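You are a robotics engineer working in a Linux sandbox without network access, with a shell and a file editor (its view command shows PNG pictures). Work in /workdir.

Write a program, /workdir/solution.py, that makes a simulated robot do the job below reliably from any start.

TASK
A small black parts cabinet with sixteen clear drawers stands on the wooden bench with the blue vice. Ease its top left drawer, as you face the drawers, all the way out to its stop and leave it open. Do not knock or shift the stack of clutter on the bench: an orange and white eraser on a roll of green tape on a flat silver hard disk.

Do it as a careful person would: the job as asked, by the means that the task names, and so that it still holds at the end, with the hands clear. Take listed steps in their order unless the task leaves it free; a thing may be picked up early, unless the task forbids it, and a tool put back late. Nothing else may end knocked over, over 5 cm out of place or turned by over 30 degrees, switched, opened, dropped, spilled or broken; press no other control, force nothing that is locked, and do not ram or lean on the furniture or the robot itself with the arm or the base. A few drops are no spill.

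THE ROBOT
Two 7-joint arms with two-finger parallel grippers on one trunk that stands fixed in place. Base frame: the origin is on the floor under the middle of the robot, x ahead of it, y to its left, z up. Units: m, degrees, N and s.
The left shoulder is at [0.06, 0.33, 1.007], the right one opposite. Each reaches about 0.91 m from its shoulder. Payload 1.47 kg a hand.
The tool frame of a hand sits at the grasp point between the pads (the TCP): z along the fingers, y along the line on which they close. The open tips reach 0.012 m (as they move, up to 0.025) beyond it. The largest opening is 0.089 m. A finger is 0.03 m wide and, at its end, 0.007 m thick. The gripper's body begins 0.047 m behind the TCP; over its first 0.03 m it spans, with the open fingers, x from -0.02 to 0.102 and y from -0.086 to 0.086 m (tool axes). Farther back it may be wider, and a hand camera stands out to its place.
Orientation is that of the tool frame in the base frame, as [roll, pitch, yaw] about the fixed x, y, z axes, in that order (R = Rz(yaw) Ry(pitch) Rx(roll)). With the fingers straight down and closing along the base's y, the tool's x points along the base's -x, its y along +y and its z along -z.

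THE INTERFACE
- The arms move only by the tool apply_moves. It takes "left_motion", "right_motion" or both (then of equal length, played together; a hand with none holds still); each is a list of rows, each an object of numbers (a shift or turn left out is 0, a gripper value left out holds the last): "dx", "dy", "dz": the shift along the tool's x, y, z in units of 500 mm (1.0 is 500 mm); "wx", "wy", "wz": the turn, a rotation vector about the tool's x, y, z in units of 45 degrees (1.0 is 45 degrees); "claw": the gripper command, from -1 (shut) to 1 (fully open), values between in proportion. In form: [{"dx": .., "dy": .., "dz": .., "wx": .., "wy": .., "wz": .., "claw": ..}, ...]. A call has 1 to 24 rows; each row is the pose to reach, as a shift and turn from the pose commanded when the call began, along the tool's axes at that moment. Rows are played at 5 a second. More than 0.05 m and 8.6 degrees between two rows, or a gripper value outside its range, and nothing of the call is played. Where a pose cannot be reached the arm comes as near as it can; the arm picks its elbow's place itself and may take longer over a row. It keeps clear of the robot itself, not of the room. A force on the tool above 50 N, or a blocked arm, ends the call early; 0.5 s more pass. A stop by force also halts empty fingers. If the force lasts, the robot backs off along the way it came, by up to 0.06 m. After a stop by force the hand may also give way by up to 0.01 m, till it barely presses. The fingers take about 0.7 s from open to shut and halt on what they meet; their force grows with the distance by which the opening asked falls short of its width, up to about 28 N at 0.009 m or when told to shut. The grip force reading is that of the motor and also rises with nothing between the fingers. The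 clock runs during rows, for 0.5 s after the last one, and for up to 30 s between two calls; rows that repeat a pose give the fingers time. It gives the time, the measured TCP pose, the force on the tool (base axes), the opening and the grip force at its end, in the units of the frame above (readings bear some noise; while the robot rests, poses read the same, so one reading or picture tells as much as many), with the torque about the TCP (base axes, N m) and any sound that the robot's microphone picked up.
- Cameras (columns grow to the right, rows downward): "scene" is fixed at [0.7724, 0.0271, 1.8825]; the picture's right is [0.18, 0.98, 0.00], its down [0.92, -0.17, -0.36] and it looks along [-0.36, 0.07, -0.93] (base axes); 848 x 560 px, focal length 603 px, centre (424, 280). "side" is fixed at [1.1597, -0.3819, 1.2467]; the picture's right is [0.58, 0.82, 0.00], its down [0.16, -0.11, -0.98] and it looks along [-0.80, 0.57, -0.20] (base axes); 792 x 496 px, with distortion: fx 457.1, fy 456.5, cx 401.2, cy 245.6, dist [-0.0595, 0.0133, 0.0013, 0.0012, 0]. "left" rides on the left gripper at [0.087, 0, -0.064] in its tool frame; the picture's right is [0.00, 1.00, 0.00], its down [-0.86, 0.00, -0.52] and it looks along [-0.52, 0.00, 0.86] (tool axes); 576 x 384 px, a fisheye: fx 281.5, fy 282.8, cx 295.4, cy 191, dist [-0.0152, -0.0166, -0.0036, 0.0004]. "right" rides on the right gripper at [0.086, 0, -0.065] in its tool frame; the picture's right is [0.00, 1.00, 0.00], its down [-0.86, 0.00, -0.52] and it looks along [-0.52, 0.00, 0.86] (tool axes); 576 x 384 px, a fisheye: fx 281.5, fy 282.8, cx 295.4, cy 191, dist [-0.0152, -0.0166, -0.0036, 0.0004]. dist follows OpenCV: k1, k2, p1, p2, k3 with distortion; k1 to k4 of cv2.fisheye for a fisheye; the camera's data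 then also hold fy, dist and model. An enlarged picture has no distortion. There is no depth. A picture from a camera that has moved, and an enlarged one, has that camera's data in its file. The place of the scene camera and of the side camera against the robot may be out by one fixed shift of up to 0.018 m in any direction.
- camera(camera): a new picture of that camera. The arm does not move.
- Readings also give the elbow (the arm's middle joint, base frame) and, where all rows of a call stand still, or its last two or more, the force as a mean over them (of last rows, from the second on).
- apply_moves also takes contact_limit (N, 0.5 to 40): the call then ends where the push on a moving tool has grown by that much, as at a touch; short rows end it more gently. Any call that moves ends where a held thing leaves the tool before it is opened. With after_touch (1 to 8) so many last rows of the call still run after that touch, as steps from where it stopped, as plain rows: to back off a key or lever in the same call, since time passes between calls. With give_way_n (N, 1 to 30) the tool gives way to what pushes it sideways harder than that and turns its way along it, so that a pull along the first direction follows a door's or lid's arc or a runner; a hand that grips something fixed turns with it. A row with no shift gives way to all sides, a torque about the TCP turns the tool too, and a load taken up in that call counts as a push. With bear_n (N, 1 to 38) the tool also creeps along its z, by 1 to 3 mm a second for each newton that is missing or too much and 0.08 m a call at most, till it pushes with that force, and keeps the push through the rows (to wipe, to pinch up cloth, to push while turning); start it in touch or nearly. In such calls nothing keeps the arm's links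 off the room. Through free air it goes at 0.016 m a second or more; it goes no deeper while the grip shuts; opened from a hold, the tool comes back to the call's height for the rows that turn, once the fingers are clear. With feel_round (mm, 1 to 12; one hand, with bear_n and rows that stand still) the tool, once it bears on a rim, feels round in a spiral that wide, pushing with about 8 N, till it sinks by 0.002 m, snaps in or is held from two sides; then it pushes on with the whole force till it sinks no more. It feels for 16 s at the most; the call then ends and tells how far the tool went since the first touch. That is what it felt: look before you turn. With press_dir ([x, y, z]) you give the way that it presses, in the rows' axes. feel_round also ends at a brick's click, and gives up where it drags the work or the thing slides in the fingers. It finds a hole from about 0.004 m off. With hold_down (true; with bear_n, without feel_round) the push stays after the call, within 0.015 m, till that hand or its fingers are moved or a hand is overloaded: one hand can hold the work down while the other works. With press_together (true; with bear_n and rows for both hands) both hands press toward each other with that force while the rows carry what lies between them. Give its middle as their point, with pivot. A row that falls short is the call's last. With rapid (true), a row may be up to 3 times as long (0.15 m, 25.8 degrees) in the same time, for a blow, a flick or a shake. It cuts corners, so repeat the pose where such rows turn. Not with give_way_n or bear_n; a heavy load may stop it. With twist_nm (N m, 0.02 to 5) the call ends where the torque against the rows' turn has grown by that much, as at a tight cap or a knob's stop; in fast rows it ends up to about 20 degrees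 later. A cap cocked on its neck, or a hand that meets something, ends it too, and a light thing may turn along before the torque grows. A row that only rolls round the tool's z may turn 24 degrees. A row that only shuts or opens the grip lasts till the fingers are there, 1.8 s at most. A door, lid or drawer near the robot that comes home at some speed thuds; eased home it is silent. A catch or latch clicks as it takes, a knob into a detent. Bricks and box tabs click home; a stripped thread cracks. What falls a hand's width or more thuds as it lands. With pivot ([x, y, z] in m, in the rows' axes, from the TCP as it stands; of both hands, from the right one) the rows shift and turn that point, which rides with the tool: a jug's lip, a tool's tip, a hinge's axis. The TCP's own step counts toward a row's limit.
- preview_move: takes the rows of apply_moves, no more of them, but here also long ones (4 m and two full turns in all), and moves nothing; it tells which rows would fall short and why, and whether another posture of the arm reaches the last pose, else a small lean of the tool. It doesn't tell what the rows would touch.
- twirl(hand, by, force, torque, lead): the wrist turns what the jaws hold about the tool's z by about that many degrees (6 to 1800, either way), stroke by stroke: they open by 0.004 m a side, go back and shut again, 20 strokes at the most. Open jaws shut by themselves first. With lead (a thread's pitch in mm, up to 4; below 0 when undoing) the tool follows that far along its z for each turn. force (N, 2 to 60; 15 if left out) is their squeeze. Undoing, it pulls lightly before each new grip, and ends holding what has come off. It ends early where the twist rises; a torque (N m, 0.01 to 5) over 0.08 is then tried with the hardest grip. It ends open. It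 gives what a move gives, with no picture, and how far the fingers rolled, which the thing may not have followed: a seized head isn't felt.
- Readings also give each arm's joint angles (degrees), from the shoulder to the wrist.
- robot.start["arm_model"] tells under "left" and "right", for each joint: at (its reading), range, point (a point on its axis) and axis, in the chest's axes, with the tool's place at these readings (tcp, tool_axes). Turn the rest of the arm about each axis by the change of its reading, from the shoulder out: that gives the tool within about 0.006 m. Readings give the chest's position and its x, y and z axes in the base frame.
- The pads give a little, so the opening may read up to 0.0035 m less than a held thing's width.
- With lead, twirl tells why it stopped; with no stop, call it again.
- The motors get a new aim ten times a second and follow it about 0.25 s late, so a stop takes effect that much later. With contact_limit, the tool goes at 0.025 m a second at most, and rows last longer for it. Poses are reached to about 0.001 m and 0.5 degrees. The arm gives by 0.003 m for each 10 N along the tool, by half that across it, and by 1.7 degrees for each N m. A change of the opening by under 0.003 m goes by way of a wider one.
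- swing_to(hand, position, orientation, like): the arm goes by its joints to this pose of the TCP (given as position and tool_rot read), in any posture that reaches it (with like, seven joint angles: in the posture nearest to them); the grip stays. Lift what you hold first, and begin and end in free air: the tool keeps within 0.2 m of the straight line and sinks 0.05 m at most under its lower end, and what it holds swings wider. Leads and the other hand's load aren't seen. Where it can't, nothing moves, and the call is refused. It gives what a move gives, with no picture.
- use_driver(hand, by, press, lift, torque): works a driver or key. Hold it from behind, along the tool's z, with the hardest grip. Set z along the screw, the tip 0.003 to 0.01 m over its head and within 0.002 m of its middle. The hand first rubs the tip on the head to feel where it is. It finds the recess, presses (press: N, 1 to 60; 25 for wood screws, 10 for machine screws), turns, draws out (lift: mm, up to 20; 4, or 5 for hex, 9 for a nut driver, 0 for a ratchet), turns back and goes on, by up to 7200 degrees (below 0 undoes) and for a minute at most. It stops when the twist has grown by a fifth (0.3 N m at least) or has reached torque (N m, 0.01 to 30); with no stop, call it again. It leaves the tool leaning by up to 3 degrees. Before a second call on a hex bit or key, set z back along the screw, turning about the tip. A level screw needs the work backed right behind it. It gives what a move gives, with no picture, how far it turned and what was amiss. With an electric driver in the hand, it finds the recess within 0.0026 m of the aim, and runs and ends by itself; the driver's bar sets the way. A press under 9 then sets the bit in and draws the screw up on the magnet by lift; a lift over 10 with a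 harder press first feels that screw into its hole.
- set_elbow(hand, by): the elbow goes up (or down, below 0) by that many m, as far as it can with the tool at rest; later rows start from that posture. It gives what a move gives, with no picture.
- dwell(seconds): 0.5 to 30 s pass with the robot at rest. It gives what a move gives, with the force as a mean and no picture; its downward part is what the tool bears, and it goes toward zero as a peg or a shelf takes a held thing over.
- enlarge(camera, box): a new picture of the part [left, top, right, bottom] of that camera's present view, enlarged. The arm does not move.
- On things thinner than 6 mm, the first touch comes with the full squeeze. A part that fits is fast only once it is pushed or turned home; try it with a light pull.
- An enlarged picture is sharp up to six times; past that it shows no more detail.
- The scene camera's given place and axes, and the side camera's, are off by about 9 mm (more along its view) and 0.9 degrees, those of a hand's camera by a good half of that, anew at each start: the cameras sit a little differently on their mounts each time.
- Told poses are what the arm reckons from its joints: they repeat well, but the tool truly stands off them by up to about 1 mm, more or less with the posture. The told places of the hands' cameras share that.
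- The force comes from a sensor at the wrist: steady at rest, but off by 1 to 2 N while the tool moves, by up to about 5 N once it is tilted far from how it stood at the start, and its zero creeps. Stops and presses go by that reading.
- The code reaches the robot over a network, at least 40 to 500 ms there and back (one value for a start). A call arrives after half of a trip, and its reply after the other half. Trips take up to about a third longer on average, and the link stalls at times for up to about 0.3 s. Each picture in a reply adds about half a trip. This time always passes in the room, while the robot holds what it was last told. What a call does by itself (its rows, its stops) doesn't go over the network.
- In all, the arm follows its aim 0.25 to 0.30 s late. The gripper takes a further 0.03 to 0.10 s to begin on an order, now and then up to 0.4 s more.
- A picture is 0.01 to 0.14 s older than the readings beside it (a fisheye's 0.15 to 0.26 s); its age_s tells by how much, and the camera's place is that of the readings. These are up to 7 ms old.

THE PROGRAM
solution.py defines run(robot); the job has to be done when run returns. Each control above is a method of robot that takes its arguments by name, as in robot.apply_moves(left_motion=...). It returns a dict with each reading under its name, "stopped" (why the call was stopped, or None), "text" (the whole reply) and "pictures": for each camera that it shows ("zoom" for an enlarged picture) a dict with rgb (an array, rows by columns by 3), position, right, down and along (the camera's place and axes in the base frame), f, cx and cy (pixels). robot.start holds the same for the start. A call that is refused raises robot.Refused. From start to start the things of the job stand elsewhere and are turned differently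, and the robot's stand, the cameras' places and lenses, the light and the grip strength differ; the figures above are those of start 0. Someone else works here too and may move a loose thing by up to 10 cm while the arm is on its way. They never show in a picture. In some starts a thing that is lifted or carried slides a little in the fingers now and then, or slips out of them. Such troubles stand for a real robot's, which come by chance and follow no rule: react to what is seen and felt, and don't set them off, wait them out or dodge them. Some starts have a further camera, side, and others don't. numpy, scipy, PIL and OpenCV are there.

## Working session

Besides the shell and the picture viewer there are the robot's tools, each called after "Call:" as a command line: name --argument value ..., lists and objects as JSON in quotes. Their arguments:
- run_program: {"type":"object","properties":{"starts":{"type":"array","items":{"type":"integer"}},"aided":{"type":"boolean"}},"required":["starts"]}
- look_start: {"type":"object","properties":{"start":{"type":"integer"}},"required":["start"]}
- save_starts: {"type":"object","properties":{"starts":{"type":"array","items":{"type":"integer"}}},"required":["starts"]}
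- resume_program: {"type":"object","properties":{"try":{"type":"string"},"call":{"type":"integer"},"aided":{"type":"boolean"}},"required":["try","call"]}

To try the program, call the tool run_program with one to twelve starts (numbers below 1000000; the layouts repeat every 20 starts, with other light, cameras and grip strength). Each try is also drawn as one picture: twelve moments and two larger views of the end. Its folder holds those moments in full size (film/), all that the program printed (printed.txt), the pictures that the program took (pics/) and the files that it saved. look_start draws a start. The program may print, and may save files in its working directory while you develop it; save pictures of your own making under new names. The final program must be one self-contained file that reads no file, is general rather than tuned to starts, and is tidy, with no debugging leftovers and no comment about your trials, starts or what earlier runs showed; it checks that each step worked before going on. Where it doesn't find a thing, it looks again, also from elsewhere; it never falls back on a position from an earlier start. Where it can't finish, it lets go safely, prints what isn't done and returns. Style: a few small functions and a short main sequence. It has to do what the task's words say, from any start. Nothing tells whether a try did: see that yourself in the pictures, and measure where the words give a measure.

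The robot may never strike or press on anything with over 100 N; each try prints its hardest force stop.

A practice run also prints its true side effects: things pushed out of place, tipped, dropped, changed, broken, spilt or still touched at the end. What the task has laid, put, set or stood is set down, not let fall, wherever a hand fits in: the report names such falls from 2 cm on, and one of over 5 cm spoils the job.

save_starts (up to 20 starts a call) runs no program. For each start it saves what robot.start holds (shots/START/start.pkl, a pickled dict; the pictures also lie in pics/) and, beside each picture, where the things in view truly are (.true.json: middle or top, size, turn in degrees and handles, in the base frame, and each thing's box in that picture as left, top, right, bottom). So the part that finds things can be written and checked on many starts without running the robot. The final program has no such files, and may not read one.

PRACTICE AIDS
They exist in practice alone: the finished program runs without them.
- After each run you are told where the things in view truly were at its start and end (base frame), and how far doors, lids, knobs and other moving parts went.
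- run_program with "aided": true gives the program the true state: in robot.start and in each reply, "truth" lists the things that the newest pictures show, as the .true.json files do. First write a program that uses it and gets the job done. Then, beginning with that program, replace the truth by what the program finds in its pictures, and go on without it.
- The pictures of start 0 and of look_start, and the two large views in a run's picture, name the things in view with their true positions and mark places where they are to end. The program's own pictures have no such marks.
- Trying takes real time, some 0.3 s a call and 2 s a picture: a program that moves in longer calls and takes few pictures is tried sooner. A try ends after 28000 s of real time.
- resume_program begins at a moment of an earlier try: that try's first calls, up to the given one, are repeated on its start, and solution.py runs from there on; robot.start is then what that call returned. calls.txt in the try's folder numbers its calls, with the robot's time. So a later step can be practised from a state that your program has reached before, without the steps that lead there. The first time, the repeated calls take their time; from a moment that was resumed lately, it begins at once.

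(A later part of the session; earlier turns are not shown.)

```bash
cd /workdir; mkdir -p dev; cat > dev/mont.py <<'E'
import cv2,numpy as np,sys
def mont(files,out,cols,w):
    ims=[]
    for f in files:
        im=cv2.imread(f) if isinstance(f,str) else f
        ims.append(cv2.resize(im,(w,int(im.shape[0]*w/im.shape[1])),interpolation=cv2.INTER_AREA))
    h=max(i.shape[0] for i in ims)
    ims=[cv2.copyMakeBorder(i,0,h-i.shape[0],0,0,0) for i in ims]
    while len(ims)%cols: ims.append(np.zeros_like(ims[0]))
    cv2.imwrite(out,np.vstack([np.hstack(ims[i:i+cols]) for i in range(0,len(ims),cols)]))
if __name__=='__main__':
    mont(sys.argv[4:],sys.argv[1],int(sys.argv[2]),int(sys.argv[3]))
E
for c in scene right; do python3 dev/mont.py dev/m_$c.png 5 380 $(for i in $(seq 0 19); do echo shots/$i/pics/000_$c.png; done); done
python3 -c "
import json
for i in range(20):
  for c in ['left','right']:
    d=json.load(open(f'shots/{i}/pics/000_{c}.json'));print(i,c,{k:d[k] for k in d if k in('f','cx','cy','fy','dist','model','along')})
" | head -24
```

```text
0 left {'along': [0.5173, -0.0005, -0.8558], 'f': 281.5, 'cx': 295.4, 'cy': 191.0, 'fy': 282.8, 'dist': [-0.0152, -0.0166, -0.0036, 0.0004], 'model': 'fisheye'}
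0 right {'along': [0.5176, -0.0003, -0.8555], 'f': 281.5, 'cx': 295.4, 'cy': 191.0, 'fy': 282.8, 'dist': [-0.0152, -0.0166, -0.0036, 0.0004], 'model': 'fisheye'}
1 left {'along': [0.5162, -0.0008, -0.8564], 'f': 281.5, 'cx': 295.4, 'cy': 191.0, 'fy': 282.8, 'dist': [-0.0152, -0.0166, -0.0036, 0.0004], 'model': 'fisheye'}
1 right {'along': [0.516, -0.0002, -0.8566], 'f': 281.5, 'cx': 295.4, 'cy': 191.0, 'fy': 282.8, 'dist': [-0.0152, -0.0166, -0.0036, 0.0004], 'model': 'fisheye'}
2 left {'along': [0.5175, 0.0052, -0.8556], 'f': 281.5, 'cx': 295.4, 'cy': 191.0, 'fy': 282.8, 'dist': [-0.0152, -0.0166, -0.0036, 0.0004], 'model': 'fisheye'}
2 right {'along': [0.5174, -0.0006, -0.8558], 'f': 281.5, 'cx': 295.4, 'cy': 191.0, 'fy': 282.8, 'dist': [-0.0152, -0.0166, -0.0036, 0.0004], 'model': 'fisheye'}
3 left {'along': [0.5182, -0.0006, -0.8553], 'f': 281.5, 'cx': 295.4, 'cy': 191.0, 'fy': 282.8, 'dist': [-0.0152, -0.0166, -0.0036, 0.0004], 'model': 'fisheye'}
3 right {'along': [0.5167, -0.0003, -0.8562], 'f': 281.5, 'cx': 295.4, 'cy': 191.0, 'fy': 282.8, 'dist': [-0.0152, -0.0166, -0.0036, 0.0004], 'model': 'fisheye'}
4 left {'along': [0.5157, 0.0008, -0.8567], 'f': 281.5, 'cx': 295.4, 'cy': 191.0, 'fy': 282.8, 'dist': [-0.0152, -0.0166, -0.0036, 0.0004], 'model': 'fisheye'}
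4 right {'along': [0.5161, 0.0002, -0.8565], 'f': 281.5, 'cx': 295.4, 'cy': 191.0, 'fy': 282.8, 'dist': [-0.0152, -0.0166, -0.0036, 0.0004], 'model': 'fisheye'}
5 left {'along': [0.5169, -0.0018, -0.8561], 'f': 281.5, 'cx': 295.4, 'cy': 191.0, 'fy': 282.8, 'dist': [-0.0152, -0.0166, -0.0036, 0.0004], 'model': 'fisheye'}
5 right {'along': [0.5171, -0.0007, -0.8559], 'f': 281.5, 'cx': 295.4, 'cy': 191.0, 'fy': 282.8, 'dist': [-0.0152, -0.0166, -0.0036, 0.0004], 'model': 'fisheye'}
6 left {'along': [0.5177, -0.0002, -0.8557], 'f': 281.5, 'cx': 295.4, 'cy': 191.0, 'fy': 282.8, 'dist': [-0.0152, -0.0166, -0.0036, 0.0004], 'model': 'fisheye'}
6 right {'along': [0.5179, -0.0006, -0.8555], 'f': 281.5, 'cx': 295.4, 'cy': 191.0, 'fy': 282.8, 'dist': [-0.0152, -0.0166, -0.0036, 0.0004], 'model': 'fisheye'}
7 left {'along': [0.5165, -0.0007, -0.8563], 'f': 281.5, 'cx': 295.4, 'cy': 191.0, 'fy': 282.8, 'dist': [-0.0152, -0.0166, -0.0036, 0.0004], 'model': 'fisheye'}
7 right {'along': [0.515, 0.0014, -0.8572], 'f': 281.5, 'cx': 295.4, 'cy': 191.0, 'fy': 282.8, 'dist': [-0.0152, -0.0166, -0.0036, 0.0004], 'model': 'fisheye'}
8 left {'along': [0.5171, 0.0001, -0.8559], 'f': 281.5, 'cx': 295.4, 'cy': 191.0, 'fy': 282.8, 'dist': [-0.0152, -0.0166, -0.0036, 0.0004], 'model': 'fisheye'}
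8 right {'along': [0.5173, 0.0004, -0.8558], 'f': 281.5, 'cx': 295.4, 'cy': 191.0, 'fy': 282.8, 'dist': [-0.0152, -0.0166, -0.0036, 0.0004], 'model': 'fisheye'}
9 left {'along': [0.5156, -0.0006, -0.8568], 'f': 281.5, 'cx': 295.4, 'cy': 191.0, 'fy': 282.8, 'dist': [-0.0152, -0.0166, -0.0036, 0.0004], 'model': 'fisheye'}
9 right {'along': [0.5162, -0.0014, -0.8565], 'f': 281.5, 'cx': 295.4, 'cy': 191.0, 'fy': 282.8, 'dist': [-0.0152, -0.0166, -0.0036, 0.0004], 'model': 'fisheye'}
10 left {'along': [0.5166, -0.002, -0.8562], 'f': 281.5, 'cx': 295.4, 'cy': 191.0, 'fy': 282.8, 'dist': [-0.0152, -0.0166, -0.0036, 0.0004], 'model': 'fisheye'}
10 right {'along': [0.5156, -0.0011, -0.8569], 'f': 281.5, 'cx': 295.4, 'cy': 191.0, 'fy': 282.8, 'dist': [-0.0152, -0.0166, -0.0036, 0.0004], 'model': 'fisheye'}
11 left {'along': [0.5166, -0.0004, -0.8562], 'f': 281.5, 'cx': 295.4, 'cy': 191.0, 'fy': 282.8, 'dist': [-0.0152, -0.0166, -0.0036, 0.0004], 'model': 'fisheye'}
11 right {'along': [0.5172, -0.0011, -0.8558], 'f': 281.5, 'cx': 295.4, 'cy': 191.0, 'fy': 282.8, 'dist': [-0.0152, -0.0166, -0.0036, 0.0004], 'model': 'fisheye'}
```

View /workdir/dev/m_scene.png

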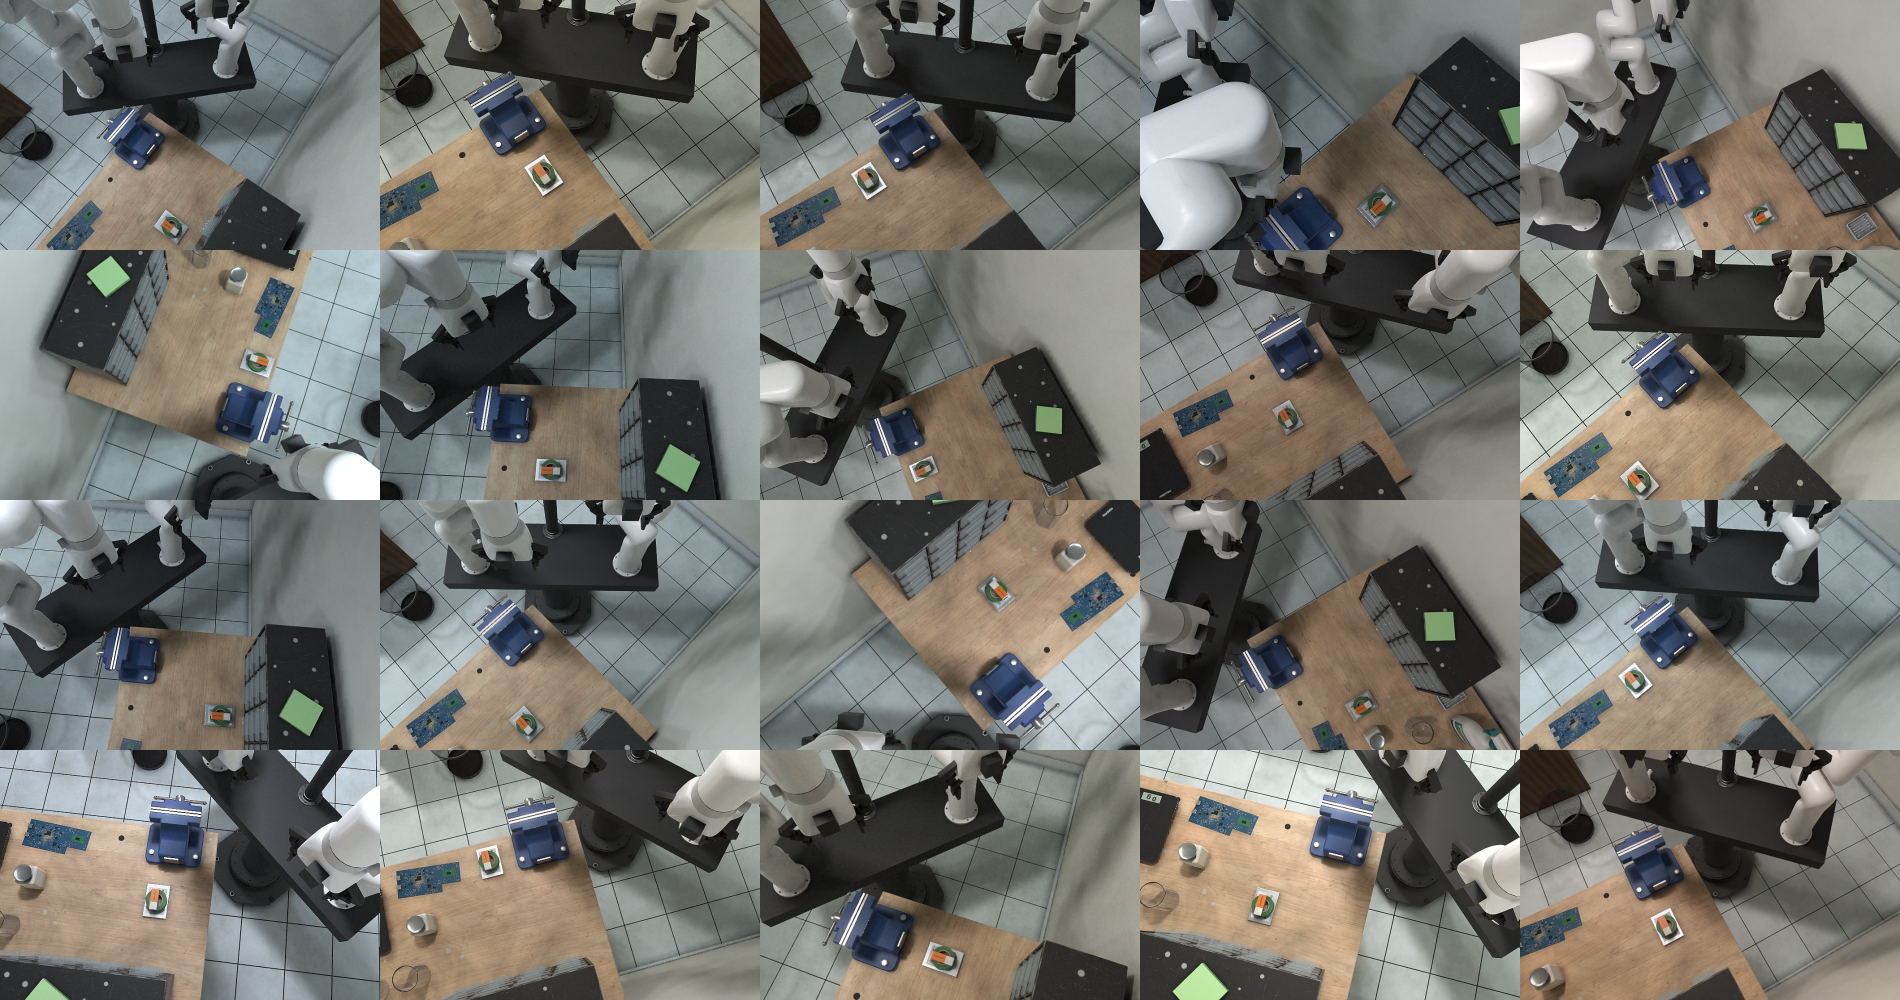

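View /workdir/dev/m_right.png

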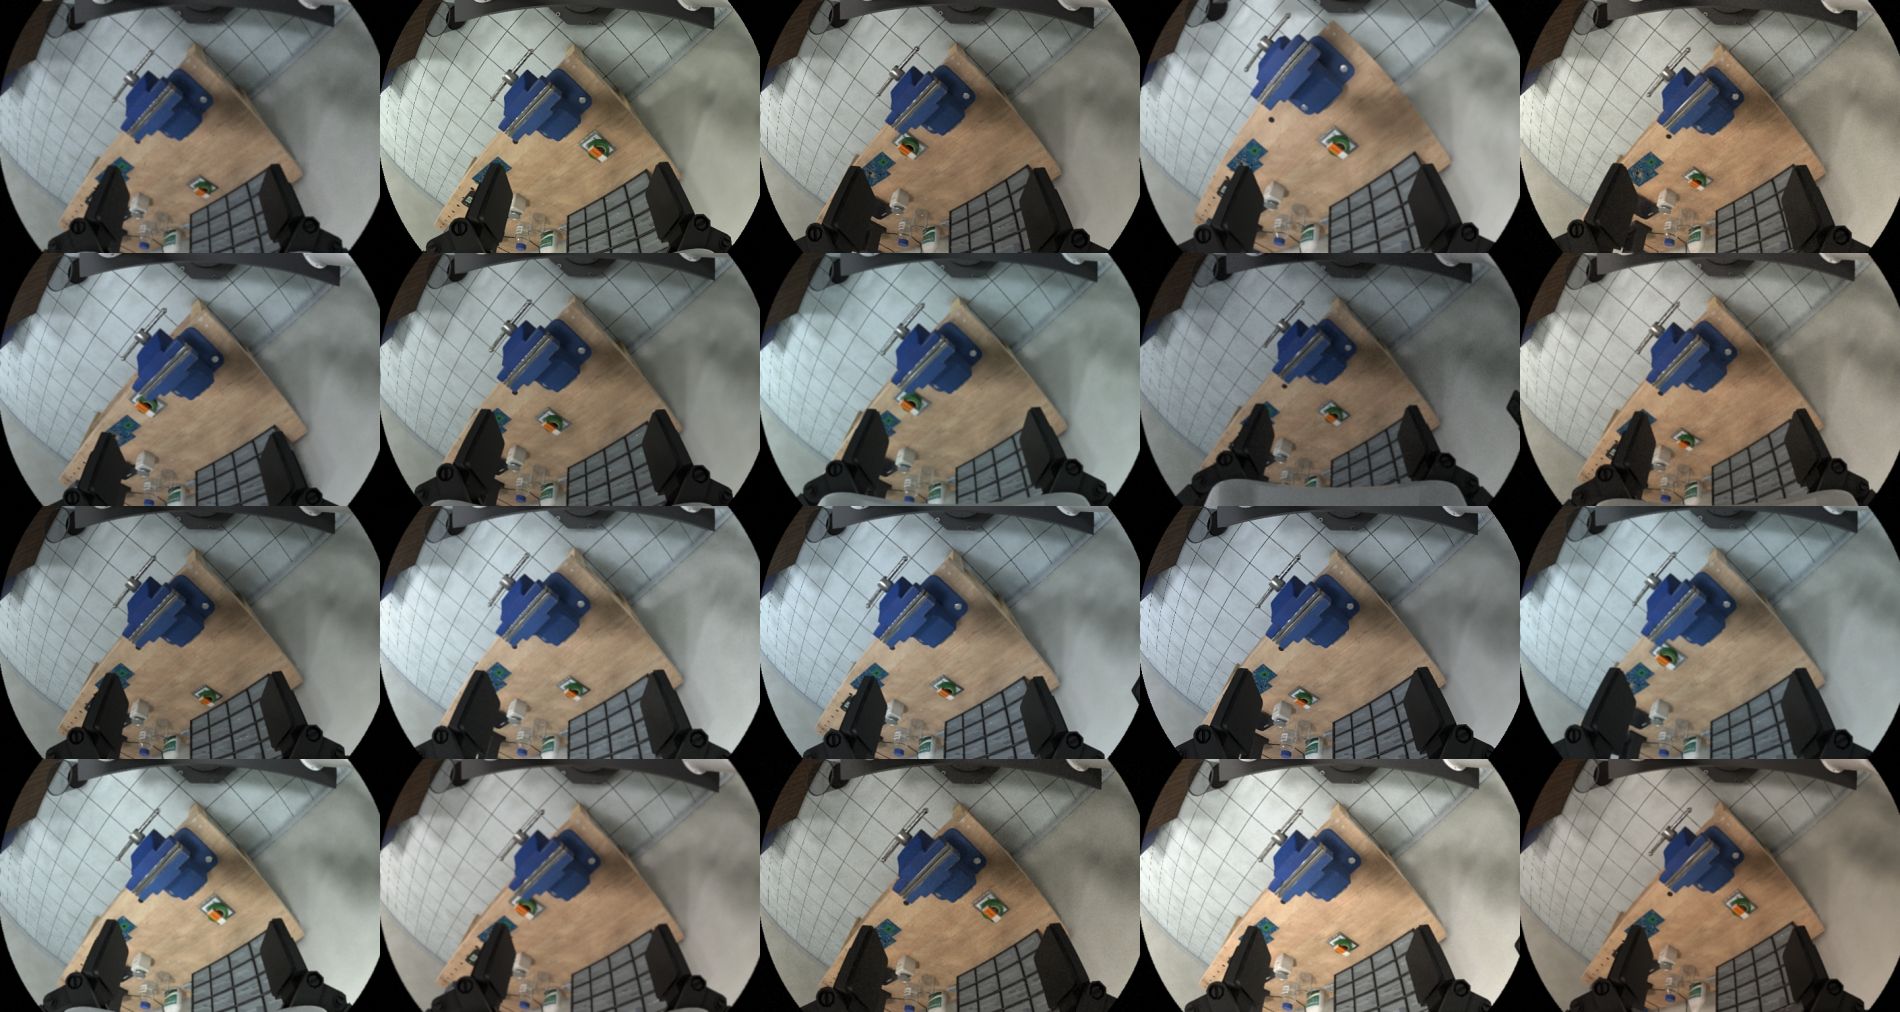

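```bash
cd /workdir; cat > solution.py <<'E'
import numpy as np, pickle
from scipy.spatial.transform import Rotation as Rot
def frame(az, down=0):
    az,down=np.radians([az,down])
    z=np.array([np.cos(az)*np.cos(down),np.sin(az)*np.cos(down),-np.sin(down)])
    y=np.array([np.sin(az),-np.cos(az),0])
    return np.c_[np.cross(y,z),y,z]
def pose(s,h): return np.array(s[h+'_position']),Rot.from_euler('xyz',s[h+'_tool_rot'],degrees=True).as_matrix()
def move(robot,s,h,p,R,claw=None,step=0.03,**kw):
    while True:
        p0,R0=pose(s,h)
        d=R0.T@(p-p0); w=Rot.from_matrix(R0.T@R).as_rotvec(degrees=True)
        n=max(1,int(np.ceil(max(np.linalg.norm(d)/step,np.linalg.norm(w)/8))))
        rows=[dict(zip(['dx','dy','dz','wx','wy','wz'],map(float,np.r_[d/.5,w/45]*i/n))) for i in range(1,min(n,24)+1)]
        if claw is not None:
            for r in rows:r['claw']=claw
        s=robot.apply_moves(**{h+'_motion':rows},**kw)
        print(s['text'],list(s['pictures']))
        if n<=24 or s['stopped']: return s
def run(robot):
    s=robot.start
    print(dir(robot))
    t=[t for t in s['truth'] if 'drawer' in t['name']][0]
    H=np.array(t['handles'][0]); a=np.array(t['axis']);a/=np.linalg.norm(a)
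    out=[]
    def snap(boxes=()):
        r=robot.camera(camera='right'); out.append(r)
        for b in boxes: out.append(robot.enlarge(camera='right',box=b))
    p,R=pose(s,'right')
    s=robot.swing_to(hand='right',position=[0.42,-0.12,1.25],orientation=list(Rot.from_matrix(frame(30,0)).as_euler('xyz',degrees=True)))
    print(s['text'])
    snap([[150,50,440,250]])
    s=move(robot,s,'right',H+a*.25+[0,0,0.0],frame(45)); snap([[200,20,480,210]])
    s=move(robot,s,'right',H+a*.10+[0,0,0.0],frame(45)); snap([[220,90,370,200]])
    s=move(robot,s,'right',H+a*.04+[0,0,0.0],frame(45)); snap([[190,150,400,300]])
    s=move(robot,s,'right',H+a*.06+[0,0,-0.085],frame(45)); snap([[190,0,400,140]])
    s=move(robot,s,'right',H+a*.07+np.array([.07,-.07,-0.04]),frame(70)); snap([[100,20,400,220]])
    s=move(robot,s,'right',H+a*.15+[0,0,0.0],frame(45))
    pickle.dump(out,open('out.pkl','wb'))
E
```

```text
(no output)
```

Call:
run_program --starts '[0]' --aided true

```text
start 0: the program ran to its end; ended at 14 s after 19 calls; force stops 0; side effects: cabinet drawer13 was not taken as far as it goes; picture: runs/002_start0/film.png
truly, at the start (base frame, m): top left parts cabinet drawer middle [0.756, 0.212, 1.128], slid to 0.0 (shut 0.0, open 0.125); laptop hard disk middle [0.747, -0.031, 0.883], turned 45.0 degrees; insulating tape middle [0.747, -0.03, 0.896], turned 45.0 degrees; eraser middle [0.75, -0.033, 0.912], turned 45.0 degrees; vice jaw middle [0.392, -0.145, 0.95], slid to -0.0 (shut 0.0, open 0.08); vice screw bar middle [0.339, -0.198, 0.926], turned to -0.0 degrees (shut 0.0, open 200.0)
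truly, at the end (base frame, m): top left parts cabinet drawer middle [0.756, 0.212, 1.128], slid to 0.0 (shut 0.0, open 0.125); laptop hard disk middle [0.747, -0.031, 0.883], turned 45.0 degrees; insulating tape middle [0.747, -0.03, 0.896], turned 45.0 degrees; eraser middle [0.75, -0.033, 0.912], turned 45.0 degrees; memory module middle [0.733, 0.189, 1.039], turned 133.0 degrees; usb stick middle [0.757, 0.213, 1.115], turned 45.0 degrees; memory module middle [0.801, 0.12, 1.039], turned 134.0 degrees; second left parts cabinet drawer middle [0.756, 0.212, 1.055], slid to 0.0 (shut 0.0, open 0.125); top second parts cabinet drawer middle [0.825, 0.144, 1.128], slid to 0.0 (shut 0.0, open 0.125); block battery middle [0.826, 0.145, 1.135], turned 49.0 degrees; second second parts cabinet drawer middle [0.825, 0.144, 1.055], slid to 0.0 (shut 0.0, open 0.125); spare wireless card middle [0.74, 0.196, 0.966], turned 135.0 degrees; memory module middle [0.775, 0.231, 1.039], turned 132.0 degrees; third left parts cabinet drawer middle [0.756, 0.212, 0.982], slid to 0.0 (shut 0.0, open 0.125); sticky notes middle [0.879, 0.094, 1.185], turned -75.0 degrees; aa battery middle [0.884, 0.08, 1.118], turned 45.0 degrees
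truly, parts that move: top left parts cabinet drawer slides from 0 (shut) to 125 (open) mm: 0 at the start, 0 to 0 on the way, 0 at the end; vice jaw slides from 0 (shut) to 80 (open) mm: -0 at the start, -0 to -0 on the way, -0 at the end; vice screw bar turns from 0 (shut) to 200 (open) degrees: -0 at the start, -0 to -0 on the way, -0 at the end; second left parts cabinet drawer slides from 0 (shut) to 125 (open) mm: 0 at the start, 0 to 0 on the way, 0 at the end; top second parts cabinet drawer slides from 0 (shut) to 125 (open) mm: 0 at the start, 0 to 0 on the way, 0 at the end; second second parts cabinet drawer slides from 0 (shut) to 125 (open) mm: 0 at the start, 0 to 0 on the way, 0 at the end; third left parts cabinet drawer slides from 0 (shut) to 125 (open) mm: 0 at the start, 0 to 0 on the way, 0 at the end; third second parts cabinet drawer slides from 0 (shut) to 125 (open) mm: 0 at the start, 0 to 0 on the way, 0 at the end
bout the tool's z of: [360.0, -130.0]
chest position: [-0.0002, 0.0, 1.0072]
chest axes: [[1.0, 0.0, 0.0], [0.0, 1.0, 0.0], [0.0, 0.0, 1.0]] []
t: 10.1
left_position: [0.2668, 0.1774, 1.3061]
left_tool_rot: [180.0, 0.0, -180.0]
left_wrist_force: [-0.5, -0.1, 0.1]
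left_torque: [0.02, -0.06, 0.01]
left_gripper_width: 0.0888
left_gripper_force: 0.0
left_joint angles: [44.5, -22.1, -4.5, 78.2, -2.0, 123.8, -140.8]
left_elbow: [0.0191, 0.3758, 1.2981]
right_position: [0.6562, 0.111, 1.0585]
right_tool_rot: [84.3, -90.0, 140.5]
right_wrist_force: [0.0, -0.4, 0.4]
right_torque: [-0.05, 0.07, 0.05]
right_gripper_width: 0.0888
right_gripper_force: 0.2
right_joint angles: [28.0, 23.9, 7.6, 99.2, 162.2, 33.7, -168.3]
right_elbow: [0.2029, -0.246, 1.2539]
right joints allow a turn about the tool's z of: [360.0, -10.0]
chest position: [-0.0003, 0.0, 1.0072]
chest axes: [[1.0, 0.0, 0.0001], [0.0, 1.0, 0.0], [-0.0001, 0.0, 1.0]] []
t: 11.9
left_position: [0.267, 0.1773, 1.306]
left_tool_rot: [180.0, 0.0, -180.0]
left_wrist_force: [0.0, 0.0, -0.3]
left_torque: [0.02, 0.0, -0.01]
left_gripper_width: 0.0888
left_gripper_force: 0.0
left_joint angles: [44.5, -22.1, -4.5, 78.2, -2.1, 123.8, -140.8]
left_elbow: [0.0191, 0.3758, 1.2981]
right_position: [0.7182, 0.0351, 1.1023]
right_tool_rot: [-152.8, -89.7, 43.0]
right_wrist_force: [0.2, -0.8, 0.2]
right_torque: [-0.03, 0.03, 0.07]
right_gripper_width: 0.0888
right_gripper_force: 0.0
right_joint angles: [12.1, 31.3, 6.5, 85.7, 106.1, 55.5, -122.8]
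right_elbow: [0.2511, -0.283, 1.2301]
right joints allow a turn about the tool's z of: [300.0, -50.0]
chest position: [-0.0002, -0.0001, 1.0072]
chest axes: [[1.0, -0.0001, 0.0], [0.0001, 1.0, 0.0], [0.0, 0.0, 1.0]] []
t: 13.8
left_position: [0.2668, 0.1774, 1.306]
left_tool_rot: [180.0, 0.0, -180.0]
left_wrist_force: [0.0, 0.1, -0.3]
left_torque: [-0.01, 0.0, 0.0]
left_gripper_width: 0.0888
left_gripper_force: 0.0
left_joint angles: [44.5, -22.1, -4.5, 78.2, -2.0, 123.8, -140.8]
left_elbow: [0.0191, 0.3758, 1.2981]
right_position: [0.5917, 0.0481, 1.1424]
right_tool_rot: [7.7, -89.4, -142.8]
right_wrist_force: [-0.4, -0.8, 0.3]
right_torque: [-0.03, 0.04, 0.04]
right_gripper_width: 0.0888
right_gripper_force: 0.1
right_joint angles: [21.4, 2.3, 12.2, 114.8, 156.3, 29.6, -159.6]
right_elbow: [0.1151, -0.2969, 1.2981]
right joints allow a turn about the tool's z of: [330.0, -10.0]
chest position: [-0.0003, 0.0, 1.0072]
chest axes: [[1.0, 0.0, 0.0], [0.0, 1.0, 0.0], [0.0, 0.0, 1.0]] []
```

```bash
cd /workdir; ls runs/002_start0 runs/002_start0/pics; cat runs/002_start0/calls.txt | cut -c1-200; head -c 1500 runs/002_start0/printed.txt; grep "right_joint" runs/002_start0/printed.txt; python3 dev/mont.py dev/m.png 3 620 $(ls runs/002_start0/pics/*.png | grep -v 000_); cat runs/002_start0/pics/*zoom.json
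```

```text
runs/002_start0:
calls.txt
film
film.png
out.pkl
pics
printed.txt
solution.py

runs/002_start0/pics:
000_left.json
000_left.png
000_right.json
000_right.png
000_scene.json
000_scene.png
000_side.json
000_side.png
002_right.json
002_right.png
003_zoom.json
003_zoom.png
006_right.json
006_right.png
007_zoom.json
007_zoom.png
009_right.json
009_right.png
010_zoom.json
010_zoom.png
012_right.json
012_right.png
013_zoom.json
013_zoom.png
015_right.json
015_right.png
016_zoom.json
016_zoom.png
019_right.json
019_right.png
020_zoom.json
020_zoom.png
1 3.7 s swing_to
2 3.8 s camera
3 3.9 s enlarge
4 5.7 s apply_moves
5 5.8 s camera
6 5.9 s enlarge
7 7.5 s apply_moves
8 7.6 s camera
9 7.7 s enlarge
10 8.7 s apply_moves
11 8.8 s camera
12 8.9 s enlarge
13 10.1 s apply_moves
14 10.2 s camera
15 10.3 s enlarge
16 11.9 s apply_moves
17 11.9 s camera
18 12.0 s enlarge
19 13.8 s apply_moves
['Refused', '__class__', '__delattr__', '__dict__', '__dir__', '__doc__', '__eq__', '__firstlineno__', '__format__', '__ge__', '__getattr__', '__getattribute__', '__getstate__', '__gt__', '__hash__', '__init__', '__init_subclass__', '__le__', '__lt__', '__module__', '__ne__', '__new__', '__reduce__', '__reduce_ex__', '__repr__', '__setattr__', '__sizeof__', '__static_attributes__', '__str__', '__subclasshook__', '__weakref__', '_answer', '_n', 'start']
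<frozen runpy>:88: UserWarning: Gimbal lock detected. Setting third angle to zero since it is not possible to uniquely determine all angles.
t: 3.7
left_position: [0.2668, 0.1774, 1.306]
left_tool_rot: [180.0, 0.0, -180.0]
left_wrist_force: [-0.2, 0.0, 0.1]
left_torque: [0.01, -0.02, 0.01]
left_gripper_width: 0.0888
left_gripper_force: 0.0
left_joint angles: [44.5, -22.1, -4.5, 78.2, -2.0, 123.8, -140.8]
left_elbow: [0.0191, 0.3758, 1.2981]
right_position: [0.4198, -0.1207, 1.2498]
right_tool_rot: [177.1, -90.0, 32.9]
right_wrist_force: [-0.1, -0.2, 0.2]
right_torque: [-0.01, 0.04, 0.02]
right_gripper_width: 0.0888
right_gripper_force: 0.1
right_joint angles: [13.5, -49.3, 19.4, 140.7, 139.6, 5.4, -125.1]
right_elbow: [-0.129, -0.3569, 1.236]
chest position: [-0.0002, 0.0, 1.0072]
chest axes: [[1.0, 0.0, 0.0], [0.0, 1.0, 0.0], [0.0, 0.0, 1.0]]
t: 5.7
left_position: [0.2667, 0.1774, 1.3061]
left_tool_rot: [180.0, 0.0, -180.0]
left_wrist_force: [0.0, 0.0, -0.5]
left_torque: [-0.01, 0.01, -0.01]
left_gripper_width: 0.0888
left_griright_joint angles: [13.5, -49.3, 19.4, 140.7, 139.6, 5.4, -125.1]
right_joint angles: [-2.1, -19.5, 30.1, 135.5, 147.7, 36.1, -142.8]
right_joint angles: [0.8, 14.5, 37.0, 101.5, 160.0, 23.1, -170.3]
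right_joint angles: [18.6, 24.7, 21.4, 85.2, 159.0, 18.6, -168.9]
right_joint angles: [28.0, 23.9, 7.6, 99.2, 162.2, 33.7, -168.3]
right_joint angles: [12.1, 31.3, 6.5, 85.7, 106.1, 55.5, -122.8]
right_joint angles: [21.4, 2.3, 12.2, 114.8, 156.3, 29.6, -159.6]
{"position": [0.3641, -0.1528, 1.3361], "right": [0.4993, -0.8664, 0.0003], "down": [-0.4465, -0.2576, -0.8569], "along": [0.7425, 0.4277, -0.5155], "f": 451.2, "cx": 288.8, "cy": 374.2, "age_s": 0.202}{"position": [0.4763, -0.0674, 1.2294], "right": [0.7087, -0.7055, 0.0001], "down": [-0.3666, -0.3684, -0.8544], "along": [0.6027, 0.6055, -0.5197], "f": 420.2, "cx": 173.3, "cy": 456.5, "age_s": 0.205}{"position": [0.5822, 0.0377, 1.2286], "right": [0.7036, -0.7106, 0.0008], "down": [-0.368, -0.3654, -0.855], "along": [0.6078, 0.6013, -0.5186], "f": 1004.7, "cx": 289.5, "cy": 464.5, "age_s": 0.176}{"position": [0.623, 0.08, 1.2292], "right": [0.7041, -0.7101, -0.0001], "down": [-0.3682, -0.365, -0.8551], "along": [0.6071, 0.6022, -0.5185], "f": 691.7, "cx": 289.2, "cy": 192.1, "age_s": 0.178}{"position": [0.6104, 0.0658, 1.1447], "right": [0.703, -0.7112, 0.0013], "down": [-0.3675, -0.3649, -0.8554], "along": [0.6088, 0.6009, -0.5179], "f": 597.1, "cx": 289.1, "cy": 603.4, "age_s": 0.204}{"position": [0.6965, -0.0252, 1.1891], "right": [0.94, -0.3413, -0.0018], "down": [-0.1791, -0.4889, -0.8538], "along": [0.2905, 0.8028, -0.5207], "f": 381.7, "cx": 401.0, "cy": 438.6, "age_s": 0.201}
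```

View /workdir/dev/m.png

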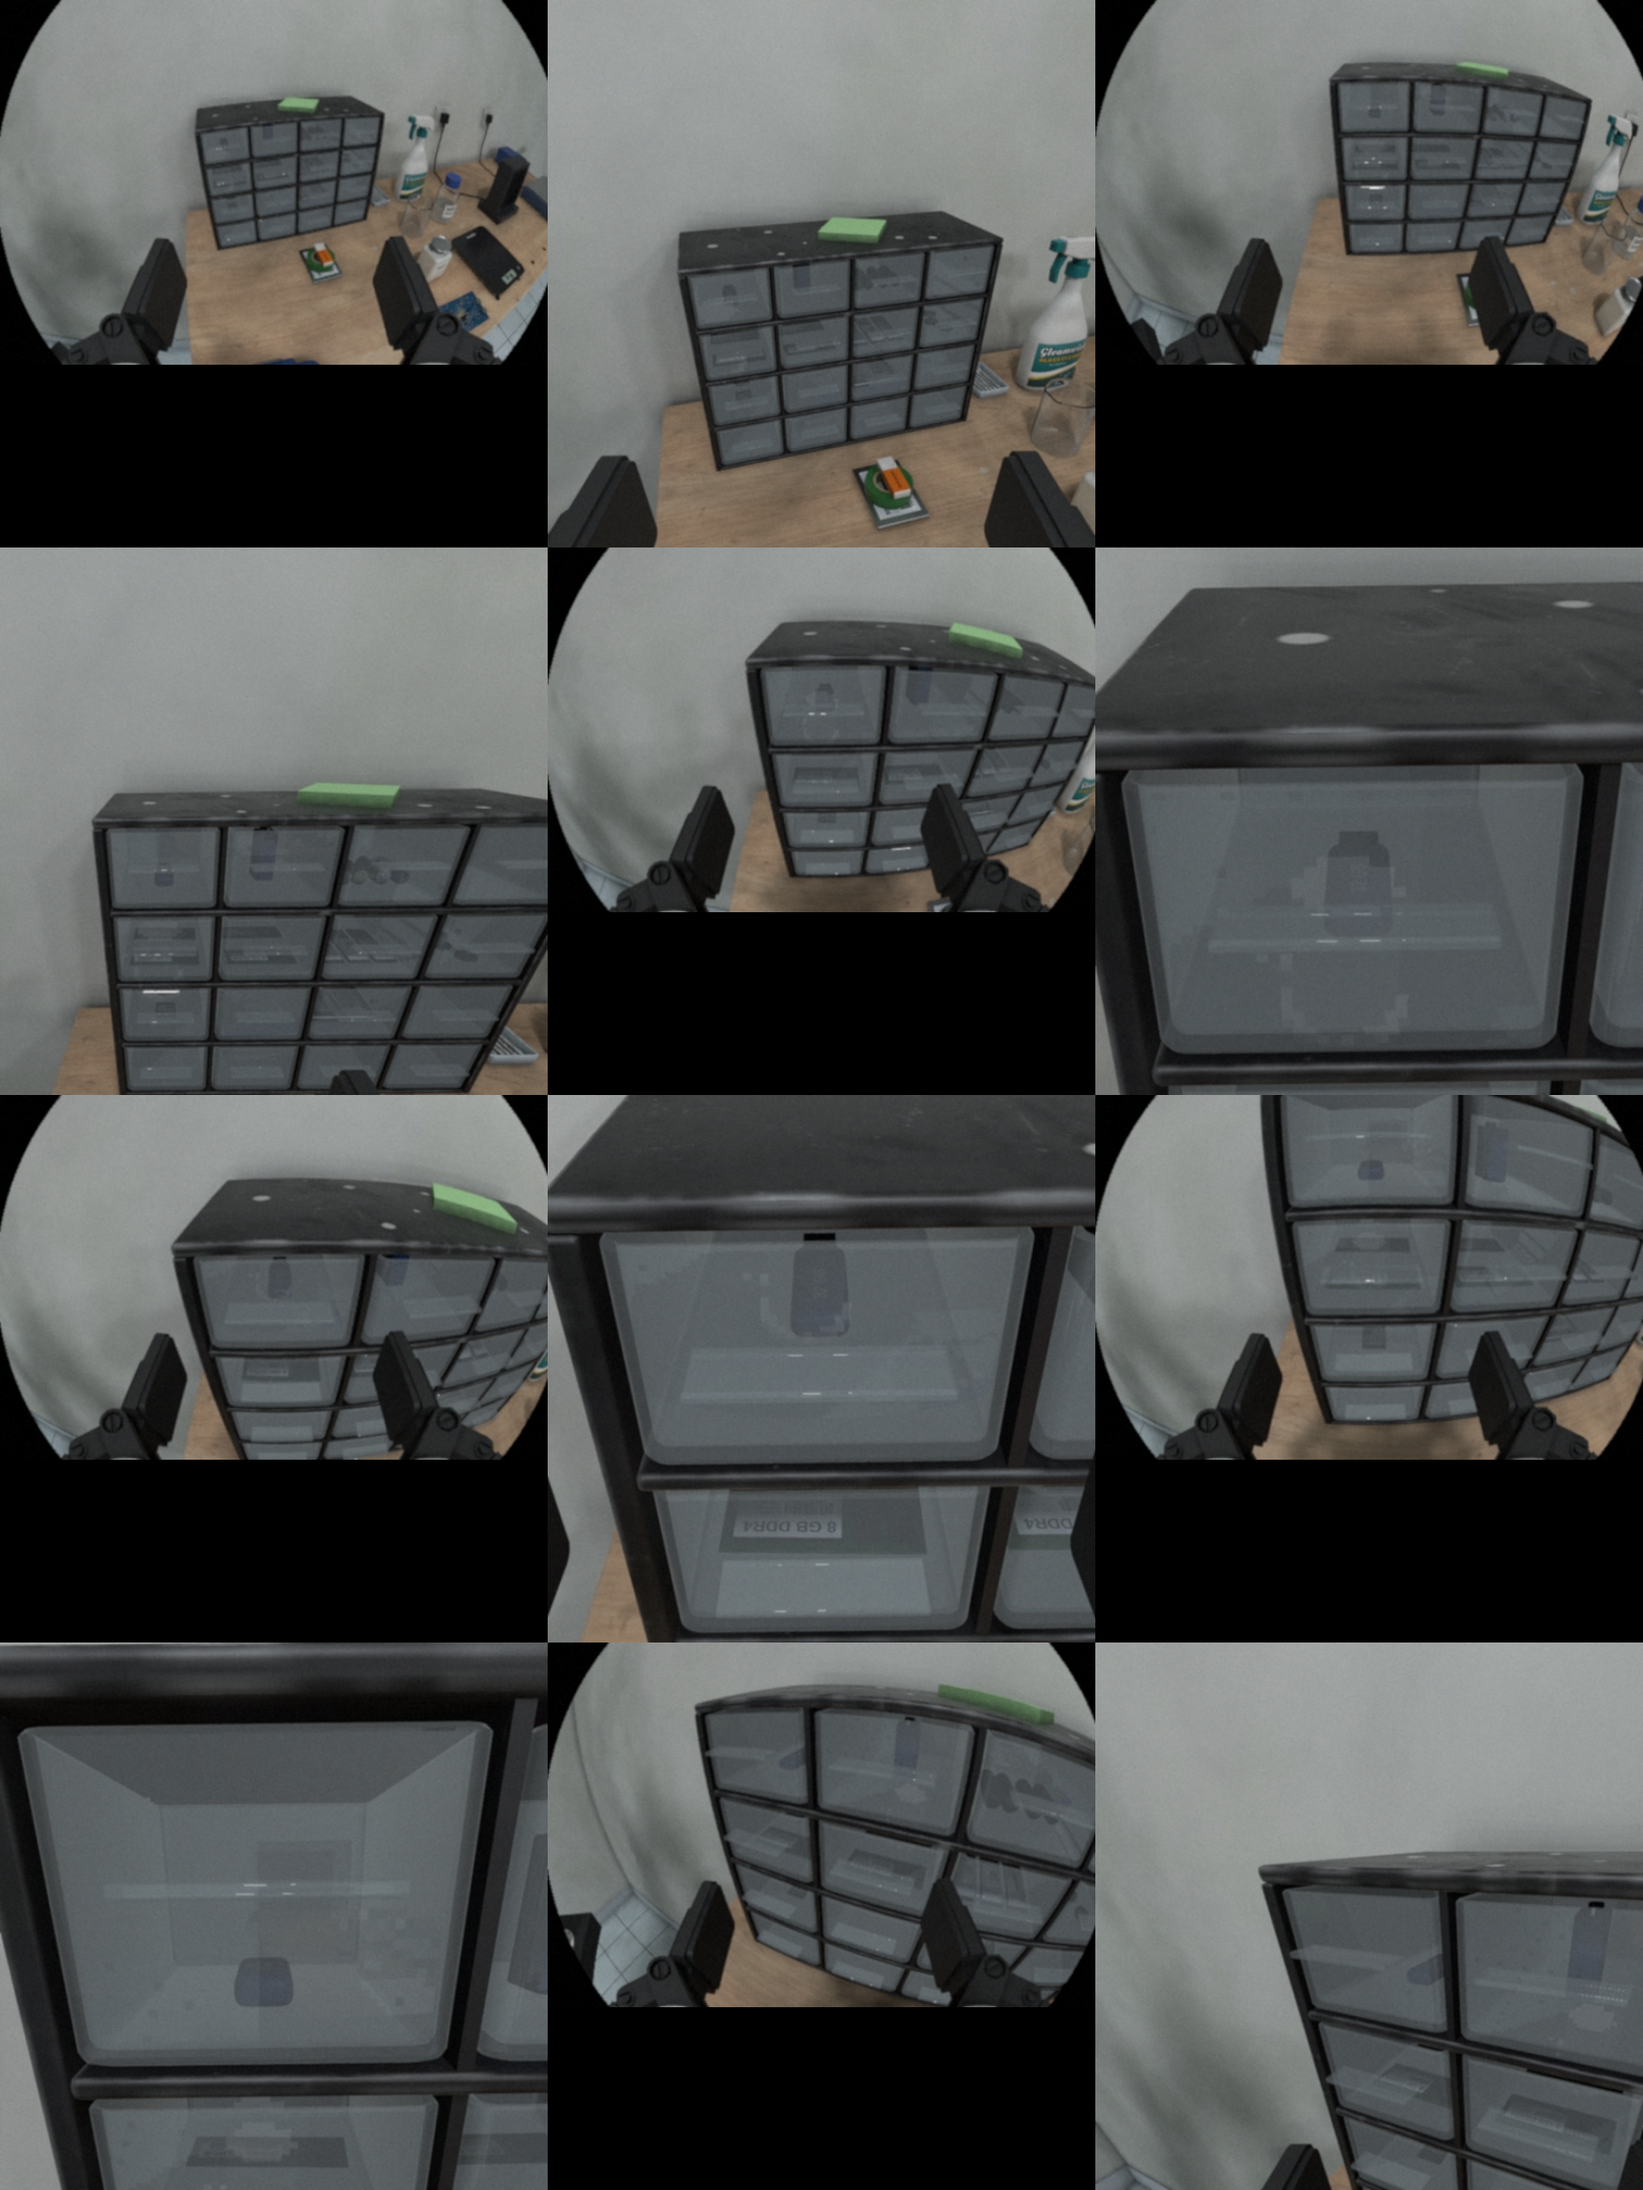

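```bash
cd /workdir; cp solution.py dev/explore1.py; python3 - <<'E'
src=open('dev/explore1.py').read()
head=src[:src.index('def run(robot)')].replace("print(s['text'],list(s['pictures']))","log(s)")
open('solution.py','w').write(head+'''
A=np.array([[-1,-1,0],[1,-1,0],[0,0,2**.5]])/2**.5
H0=np.array([.698,.154,1.143])
def log(s):
    extra=[l for l in s['text'].split('\\n') if not l.startswith(('left_','right_','chest','t:','right joints'))]
    print(s['t'],np.round(A@(s['right_position']-H0)*1000,1),np.round(A@s['right_wrist_force'],1),s['right_gripper_width'],s['right_gripper_force'],np.round(s['right_joint angles']).astype(int),s['stopped'],extra)
def run(robot):
    s=robot.start
    t=[t for t in s['truth'] if 'drawer' in t['name']][0]
    H=np.array(t['handles'][0]); a=np.array(t['axis']);a/=np.linalg.norm(a)
    out=[]
    def snap(boxes=()):
        r=robot.camera(camera='right'); out.append(r)
        print([t['now'] for t in r['truth'] if t['name'].startswith('top left')])
        for b in boxes: out.append(robot.enlarge(camera='right',box=b))
    s=robot.swing_to(hand='right',position=[0.42,-0.12,1.28],orientation=list(Rot.from_matrix(frame(30,2)).as_euler('xyz',degrees=True)),like=[30,-40,0,130,0,0,0])
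    log(s); snap()
    R=frame(45,20)
    G=H-R@[0.005,0,0.021]
    s=move(robot,s,'right',G+a*.20,R,claw=0.75); snap()
    print(robot.preview_move(right_motion=[dict(dz=0.3),dict(dz=0.9)]))
    print(robot.preview_move(right_motion=[dict(dz=0.3)]))
    s=move(robot,s,'right',G+a*.02,R); snap()
    s=move(robot,s,'right',G-a*.015,R,step=0.002,contact_limit=3); snap([[170,150,420,350]])
    robot.enlarge(camera='side',box=[440,160,560,280])
    p,_=pose(s,'right')
    s=move(robot,s,'right',p+a*.008,R)
    s=robot.apply_moves(right_motion=[dict(claw=0.1)]*4); log(s); print(list(s)); snap([[170,150,420,350]])
    robot.enlarge(camera='side',box=[440,160,560,280])
    p,_=pose(s,'right')
    for d in [0.004,0.01,0.03,0.06,0.09,0.11,0.12,0.135]:
        s=move(robot,s,'right',p+a*d,R,step=0.002,contact_limit=5)
        if s['stopped']: break
    s=robot.dwell(seconds=0.6);log(s)
    snap([[170,150,420,350]])
    s=robot.apply_moves(right_motion=[dict(claw=0.75)]*3); log(s)
    s=move(robot,s,'right',G+a*.20,R); snap([[170,50,420,350]])
    robot.enlarge(camera='side',box=[400,160,560,280])
    pickle.dump(out,open('out.pkl','wb'))
''')
E
```

```text
(no output)
```

Call:
run_program --starts '[0]' --aided true

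```text
start 0: the program ran to its end; ended at 40 s after 33 calls; force stops 0; side effects: none; picture: runs/003_start0/film.png
truly, at the start (base frame, m): top left parts cabinet drawer middle [0.756, 0.212, 1.128], slid to 0.0 (shut 0.0, open 0.125); laptop hard disk middle [0.747, -0.031, 0.883], turned 45.0 degrees; insulating tape middle [0.747, -0.03, 0.896], turned 45.0 degrees; eraser middle [0.75, -0.033, 0.912], turned 45.0 degrees; vice jaw middle [0.392, -0.145, 0.95], slid to -0.0 (shut 0.0, open 0.08); vice screw bar middle [0.339, -0.198, 0.926], turned to -0.0 degrees (shut 0.0, open 200.0)
truly, at the end (base frame, m): top left parts cabinet drawer middle [0.668, 0.124, 1.128], slid to 0.1247 (shut 0.0, open 0.125); laptop hard disk middle [0.747, -0.031, 0.883], turned 45.0 degrees; insulating tape middle [0.747, -0.03, 0.896], turned 45.0 degrees; eraser middle [0.75, -0.033, 0.912], turned 45.0 degrees; usb stick middle [0.669, 0.125, 1.115], turned 45.0 degrees; vice jaw middle [0.392, -0.145, 0.95], slid to -0.0 (shut 0.0, open 0.08); memory module middle [0.733, 0.189, 1.039], turned 133.0 degrees; memory module middle [0.801, 0.12, 1.039], turned 134.0 degrees; second left parts cabinet drawer middle [0.756, 0.212, 1.055], slid to 0.0 (shut 0.0, open 0.125); top second parts cabinet drawer middle [0.825, 0.144, 1.128], slid to 0.0 (shut 0.0, open 0.125); block battery middle [0.826, 0.145, 1.135], turned 49.0 degrees; second second parts cabinet drawer middle [0.825, 0.144, 1.055], slid to 0.0 (shut 0.0, open 0.125); spare wireless card middle [0.74, 0.196, 0.966], turned 135.0 degrees; third left parts cabinet drawer middle [0.756, 0.212, 0.982], slid to 0.0 (shut 0.0, open 0.125); memory module middle [0.775, 0.231,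 1.039], turned 132.0 degrees; sticky notes middle [0.879, 0.094, 1.185], turned -75.0 degrees
truly, parts that move: top left parts cabinet drawer slides from 0 (shut) to 125 (open) mm: 0 at the start, 0 to 124.8 on the way, 124.7 at the end; vice jaw slides from 0 (shut) to 80 (open) mm: -0 at the start, -0 to -0 on the way, -0 at the end; vice screw bar turns from 0 (shut) to 200 (open) degrees: -0 at the start, -0 to -0 on the way, -0 at the end; second left parts cabinet drawer slides from 0 (shut) to 125 (open) mm: 0 at the start, 0 to 0 on the way, 0 at the end; top second parts cabinet drawer slides from 0 (shut) to 125 (open) mm: 0 at the start, 0 to 0 on the way, 0 at the end; second second parts cabinet drawer slides from 0 (shut) to 125 (open) mm: 0 at the start, 0 to 0 on the way, 0 at the end; third left parts cabinet drawer slides from 0 (shut) to 125 (open) mm: 0 at the start, 0 to 0 on the way, 0 at the end; third second parts cabinet drawer slides from 0 (shut) to 125 (open) mm: 0 at the start, 0 to 0 on the way, 0 at the end
2.0, 'tilt': 0, 'foot_top_z': [1.038, 1.04]}, {'name': 'sticky notes', 'centre': [0.879, 0.094, 1.185], 'size': [0.076, 0.076, 0.01], 'yaw': -75.0, 'tilt': 0, 'foot_top_z': [1.18, 1.19]}], 'pictures': {}}
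9.4 [42.1  0.6  1.6] [-0.  -0.1  0.5] 0.078 0.1 [ 54  45 -56  61 -85 -42 114] None []
[0.0]
13.1 [16.3 -0.8  1.7] [0.4 0.5 0.2] 0.078 0.0 [ 42  58 -62  27 -90 -46 141] None ['right hand out of reach, approached as far as the arm can: row 15 (row 15: the arm is stretched; short by 0.004 m and 0.0 degrees)']
[0.0]
14.4 [23.5 -0.8  2. ] [0.2 0.1 0.3] 0.078 0.2 [ 50  51 -59  47 -87 -43 125] None []
16.4 [23.2 -0.6  1.3] [ 0.1 -0.9  0.5] 0.0556 16.9 [ 49  52 -59  46 -87 -44 126] None []
['stopped', 'text', 't', 'left_position', 'left_tool_rot', 'left_wrist_force', 'left_mean force', 'left_torque', 'left_gripper_width', 'left_gripper_force', 'left_joint angles', 'left_elbow', 'right_position', 'right_tool_rot', 'right_wrist_force', 'right_mean force', 'right_torque', 'right_gripper_width', 'right_gripper_force', 'right_joint angles', 'right_elbow', "right joints allow a turn about the tool's z of", 'chest position', 'chest axes', 'truth', 'pictures']
[0.0]
17.7 [27.4 -0.5  1.3] [-0.5  2.1  0.4] 0.0556 16.8 [ 51  50 -59  50 -86 -43 123] None []
18.9 [33.9 -0.5  1.5] [0.4 2.1 0.1] 0.0556 17.2 [ 53  48 -59  55 -86 -43 120] None []
21.5 [53.  -0.3  1.4] [0.4 1.8 0. ] 0.0556 17.2 [ 58  42 -59  68 -81 -42 108] None []
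25.3 [82.9 -0.2  1.2] [-0.5  3.   0.1] 0.0556 17.6 [ 64  35 -60  82 -78 -42  97] None []
29.1 [113.3  -0.4   1.1] [0.4 1.5 0.2] 0.0556 16.5 [ 70  30 -64  93 -76 -41  90] None []
31.7 [133.1  -0.6   0.9] [0.3 4.7 0.5] 0.0556 16.5 [ 75  25 -66  99 -76 -40  86] None []
33.5 [143.5  -0.7   1.1] [0.1 2.6 0.1] 0.0556 16.6 [ 77  23 -68 102 -76 -39  83] None []
35.0 [147.8  -0.4   1.1] [-1.6  5.4  0.2] 0.0556 16.9 [ 78  22 -68 104 -75 -39  82] stopped in row 5 (right hand): the force on the tool changed by as much as was asked; the commanded pose now lies on the row's line, as far along as the tool got ["stopped in row 5 (right hand): the force on the tool changed by as much as was asked; the commanded pose now lies on the row's line, as far along as the tool got"]
36.2 [147.9  -0.4   1.2] [-2.8  4.2  0.1] 0.0556 16.4 [ 77  22 -68 103 -76 -39  82] None []
[0.1248]
38.2 [147.6  -0.3   1.1] [0.  0.1 0. ] 0.0775 0.0 [ 77  22 -68 103 -76 -39  82] None []
39.4 [ 2.221e+02 -2.000e-01  3.000e+00] [0.1 0.9 1. ] 0.0775 0.1 [ 88 -10 -67 126 -68 -21  49] None []
[0.1247]
```

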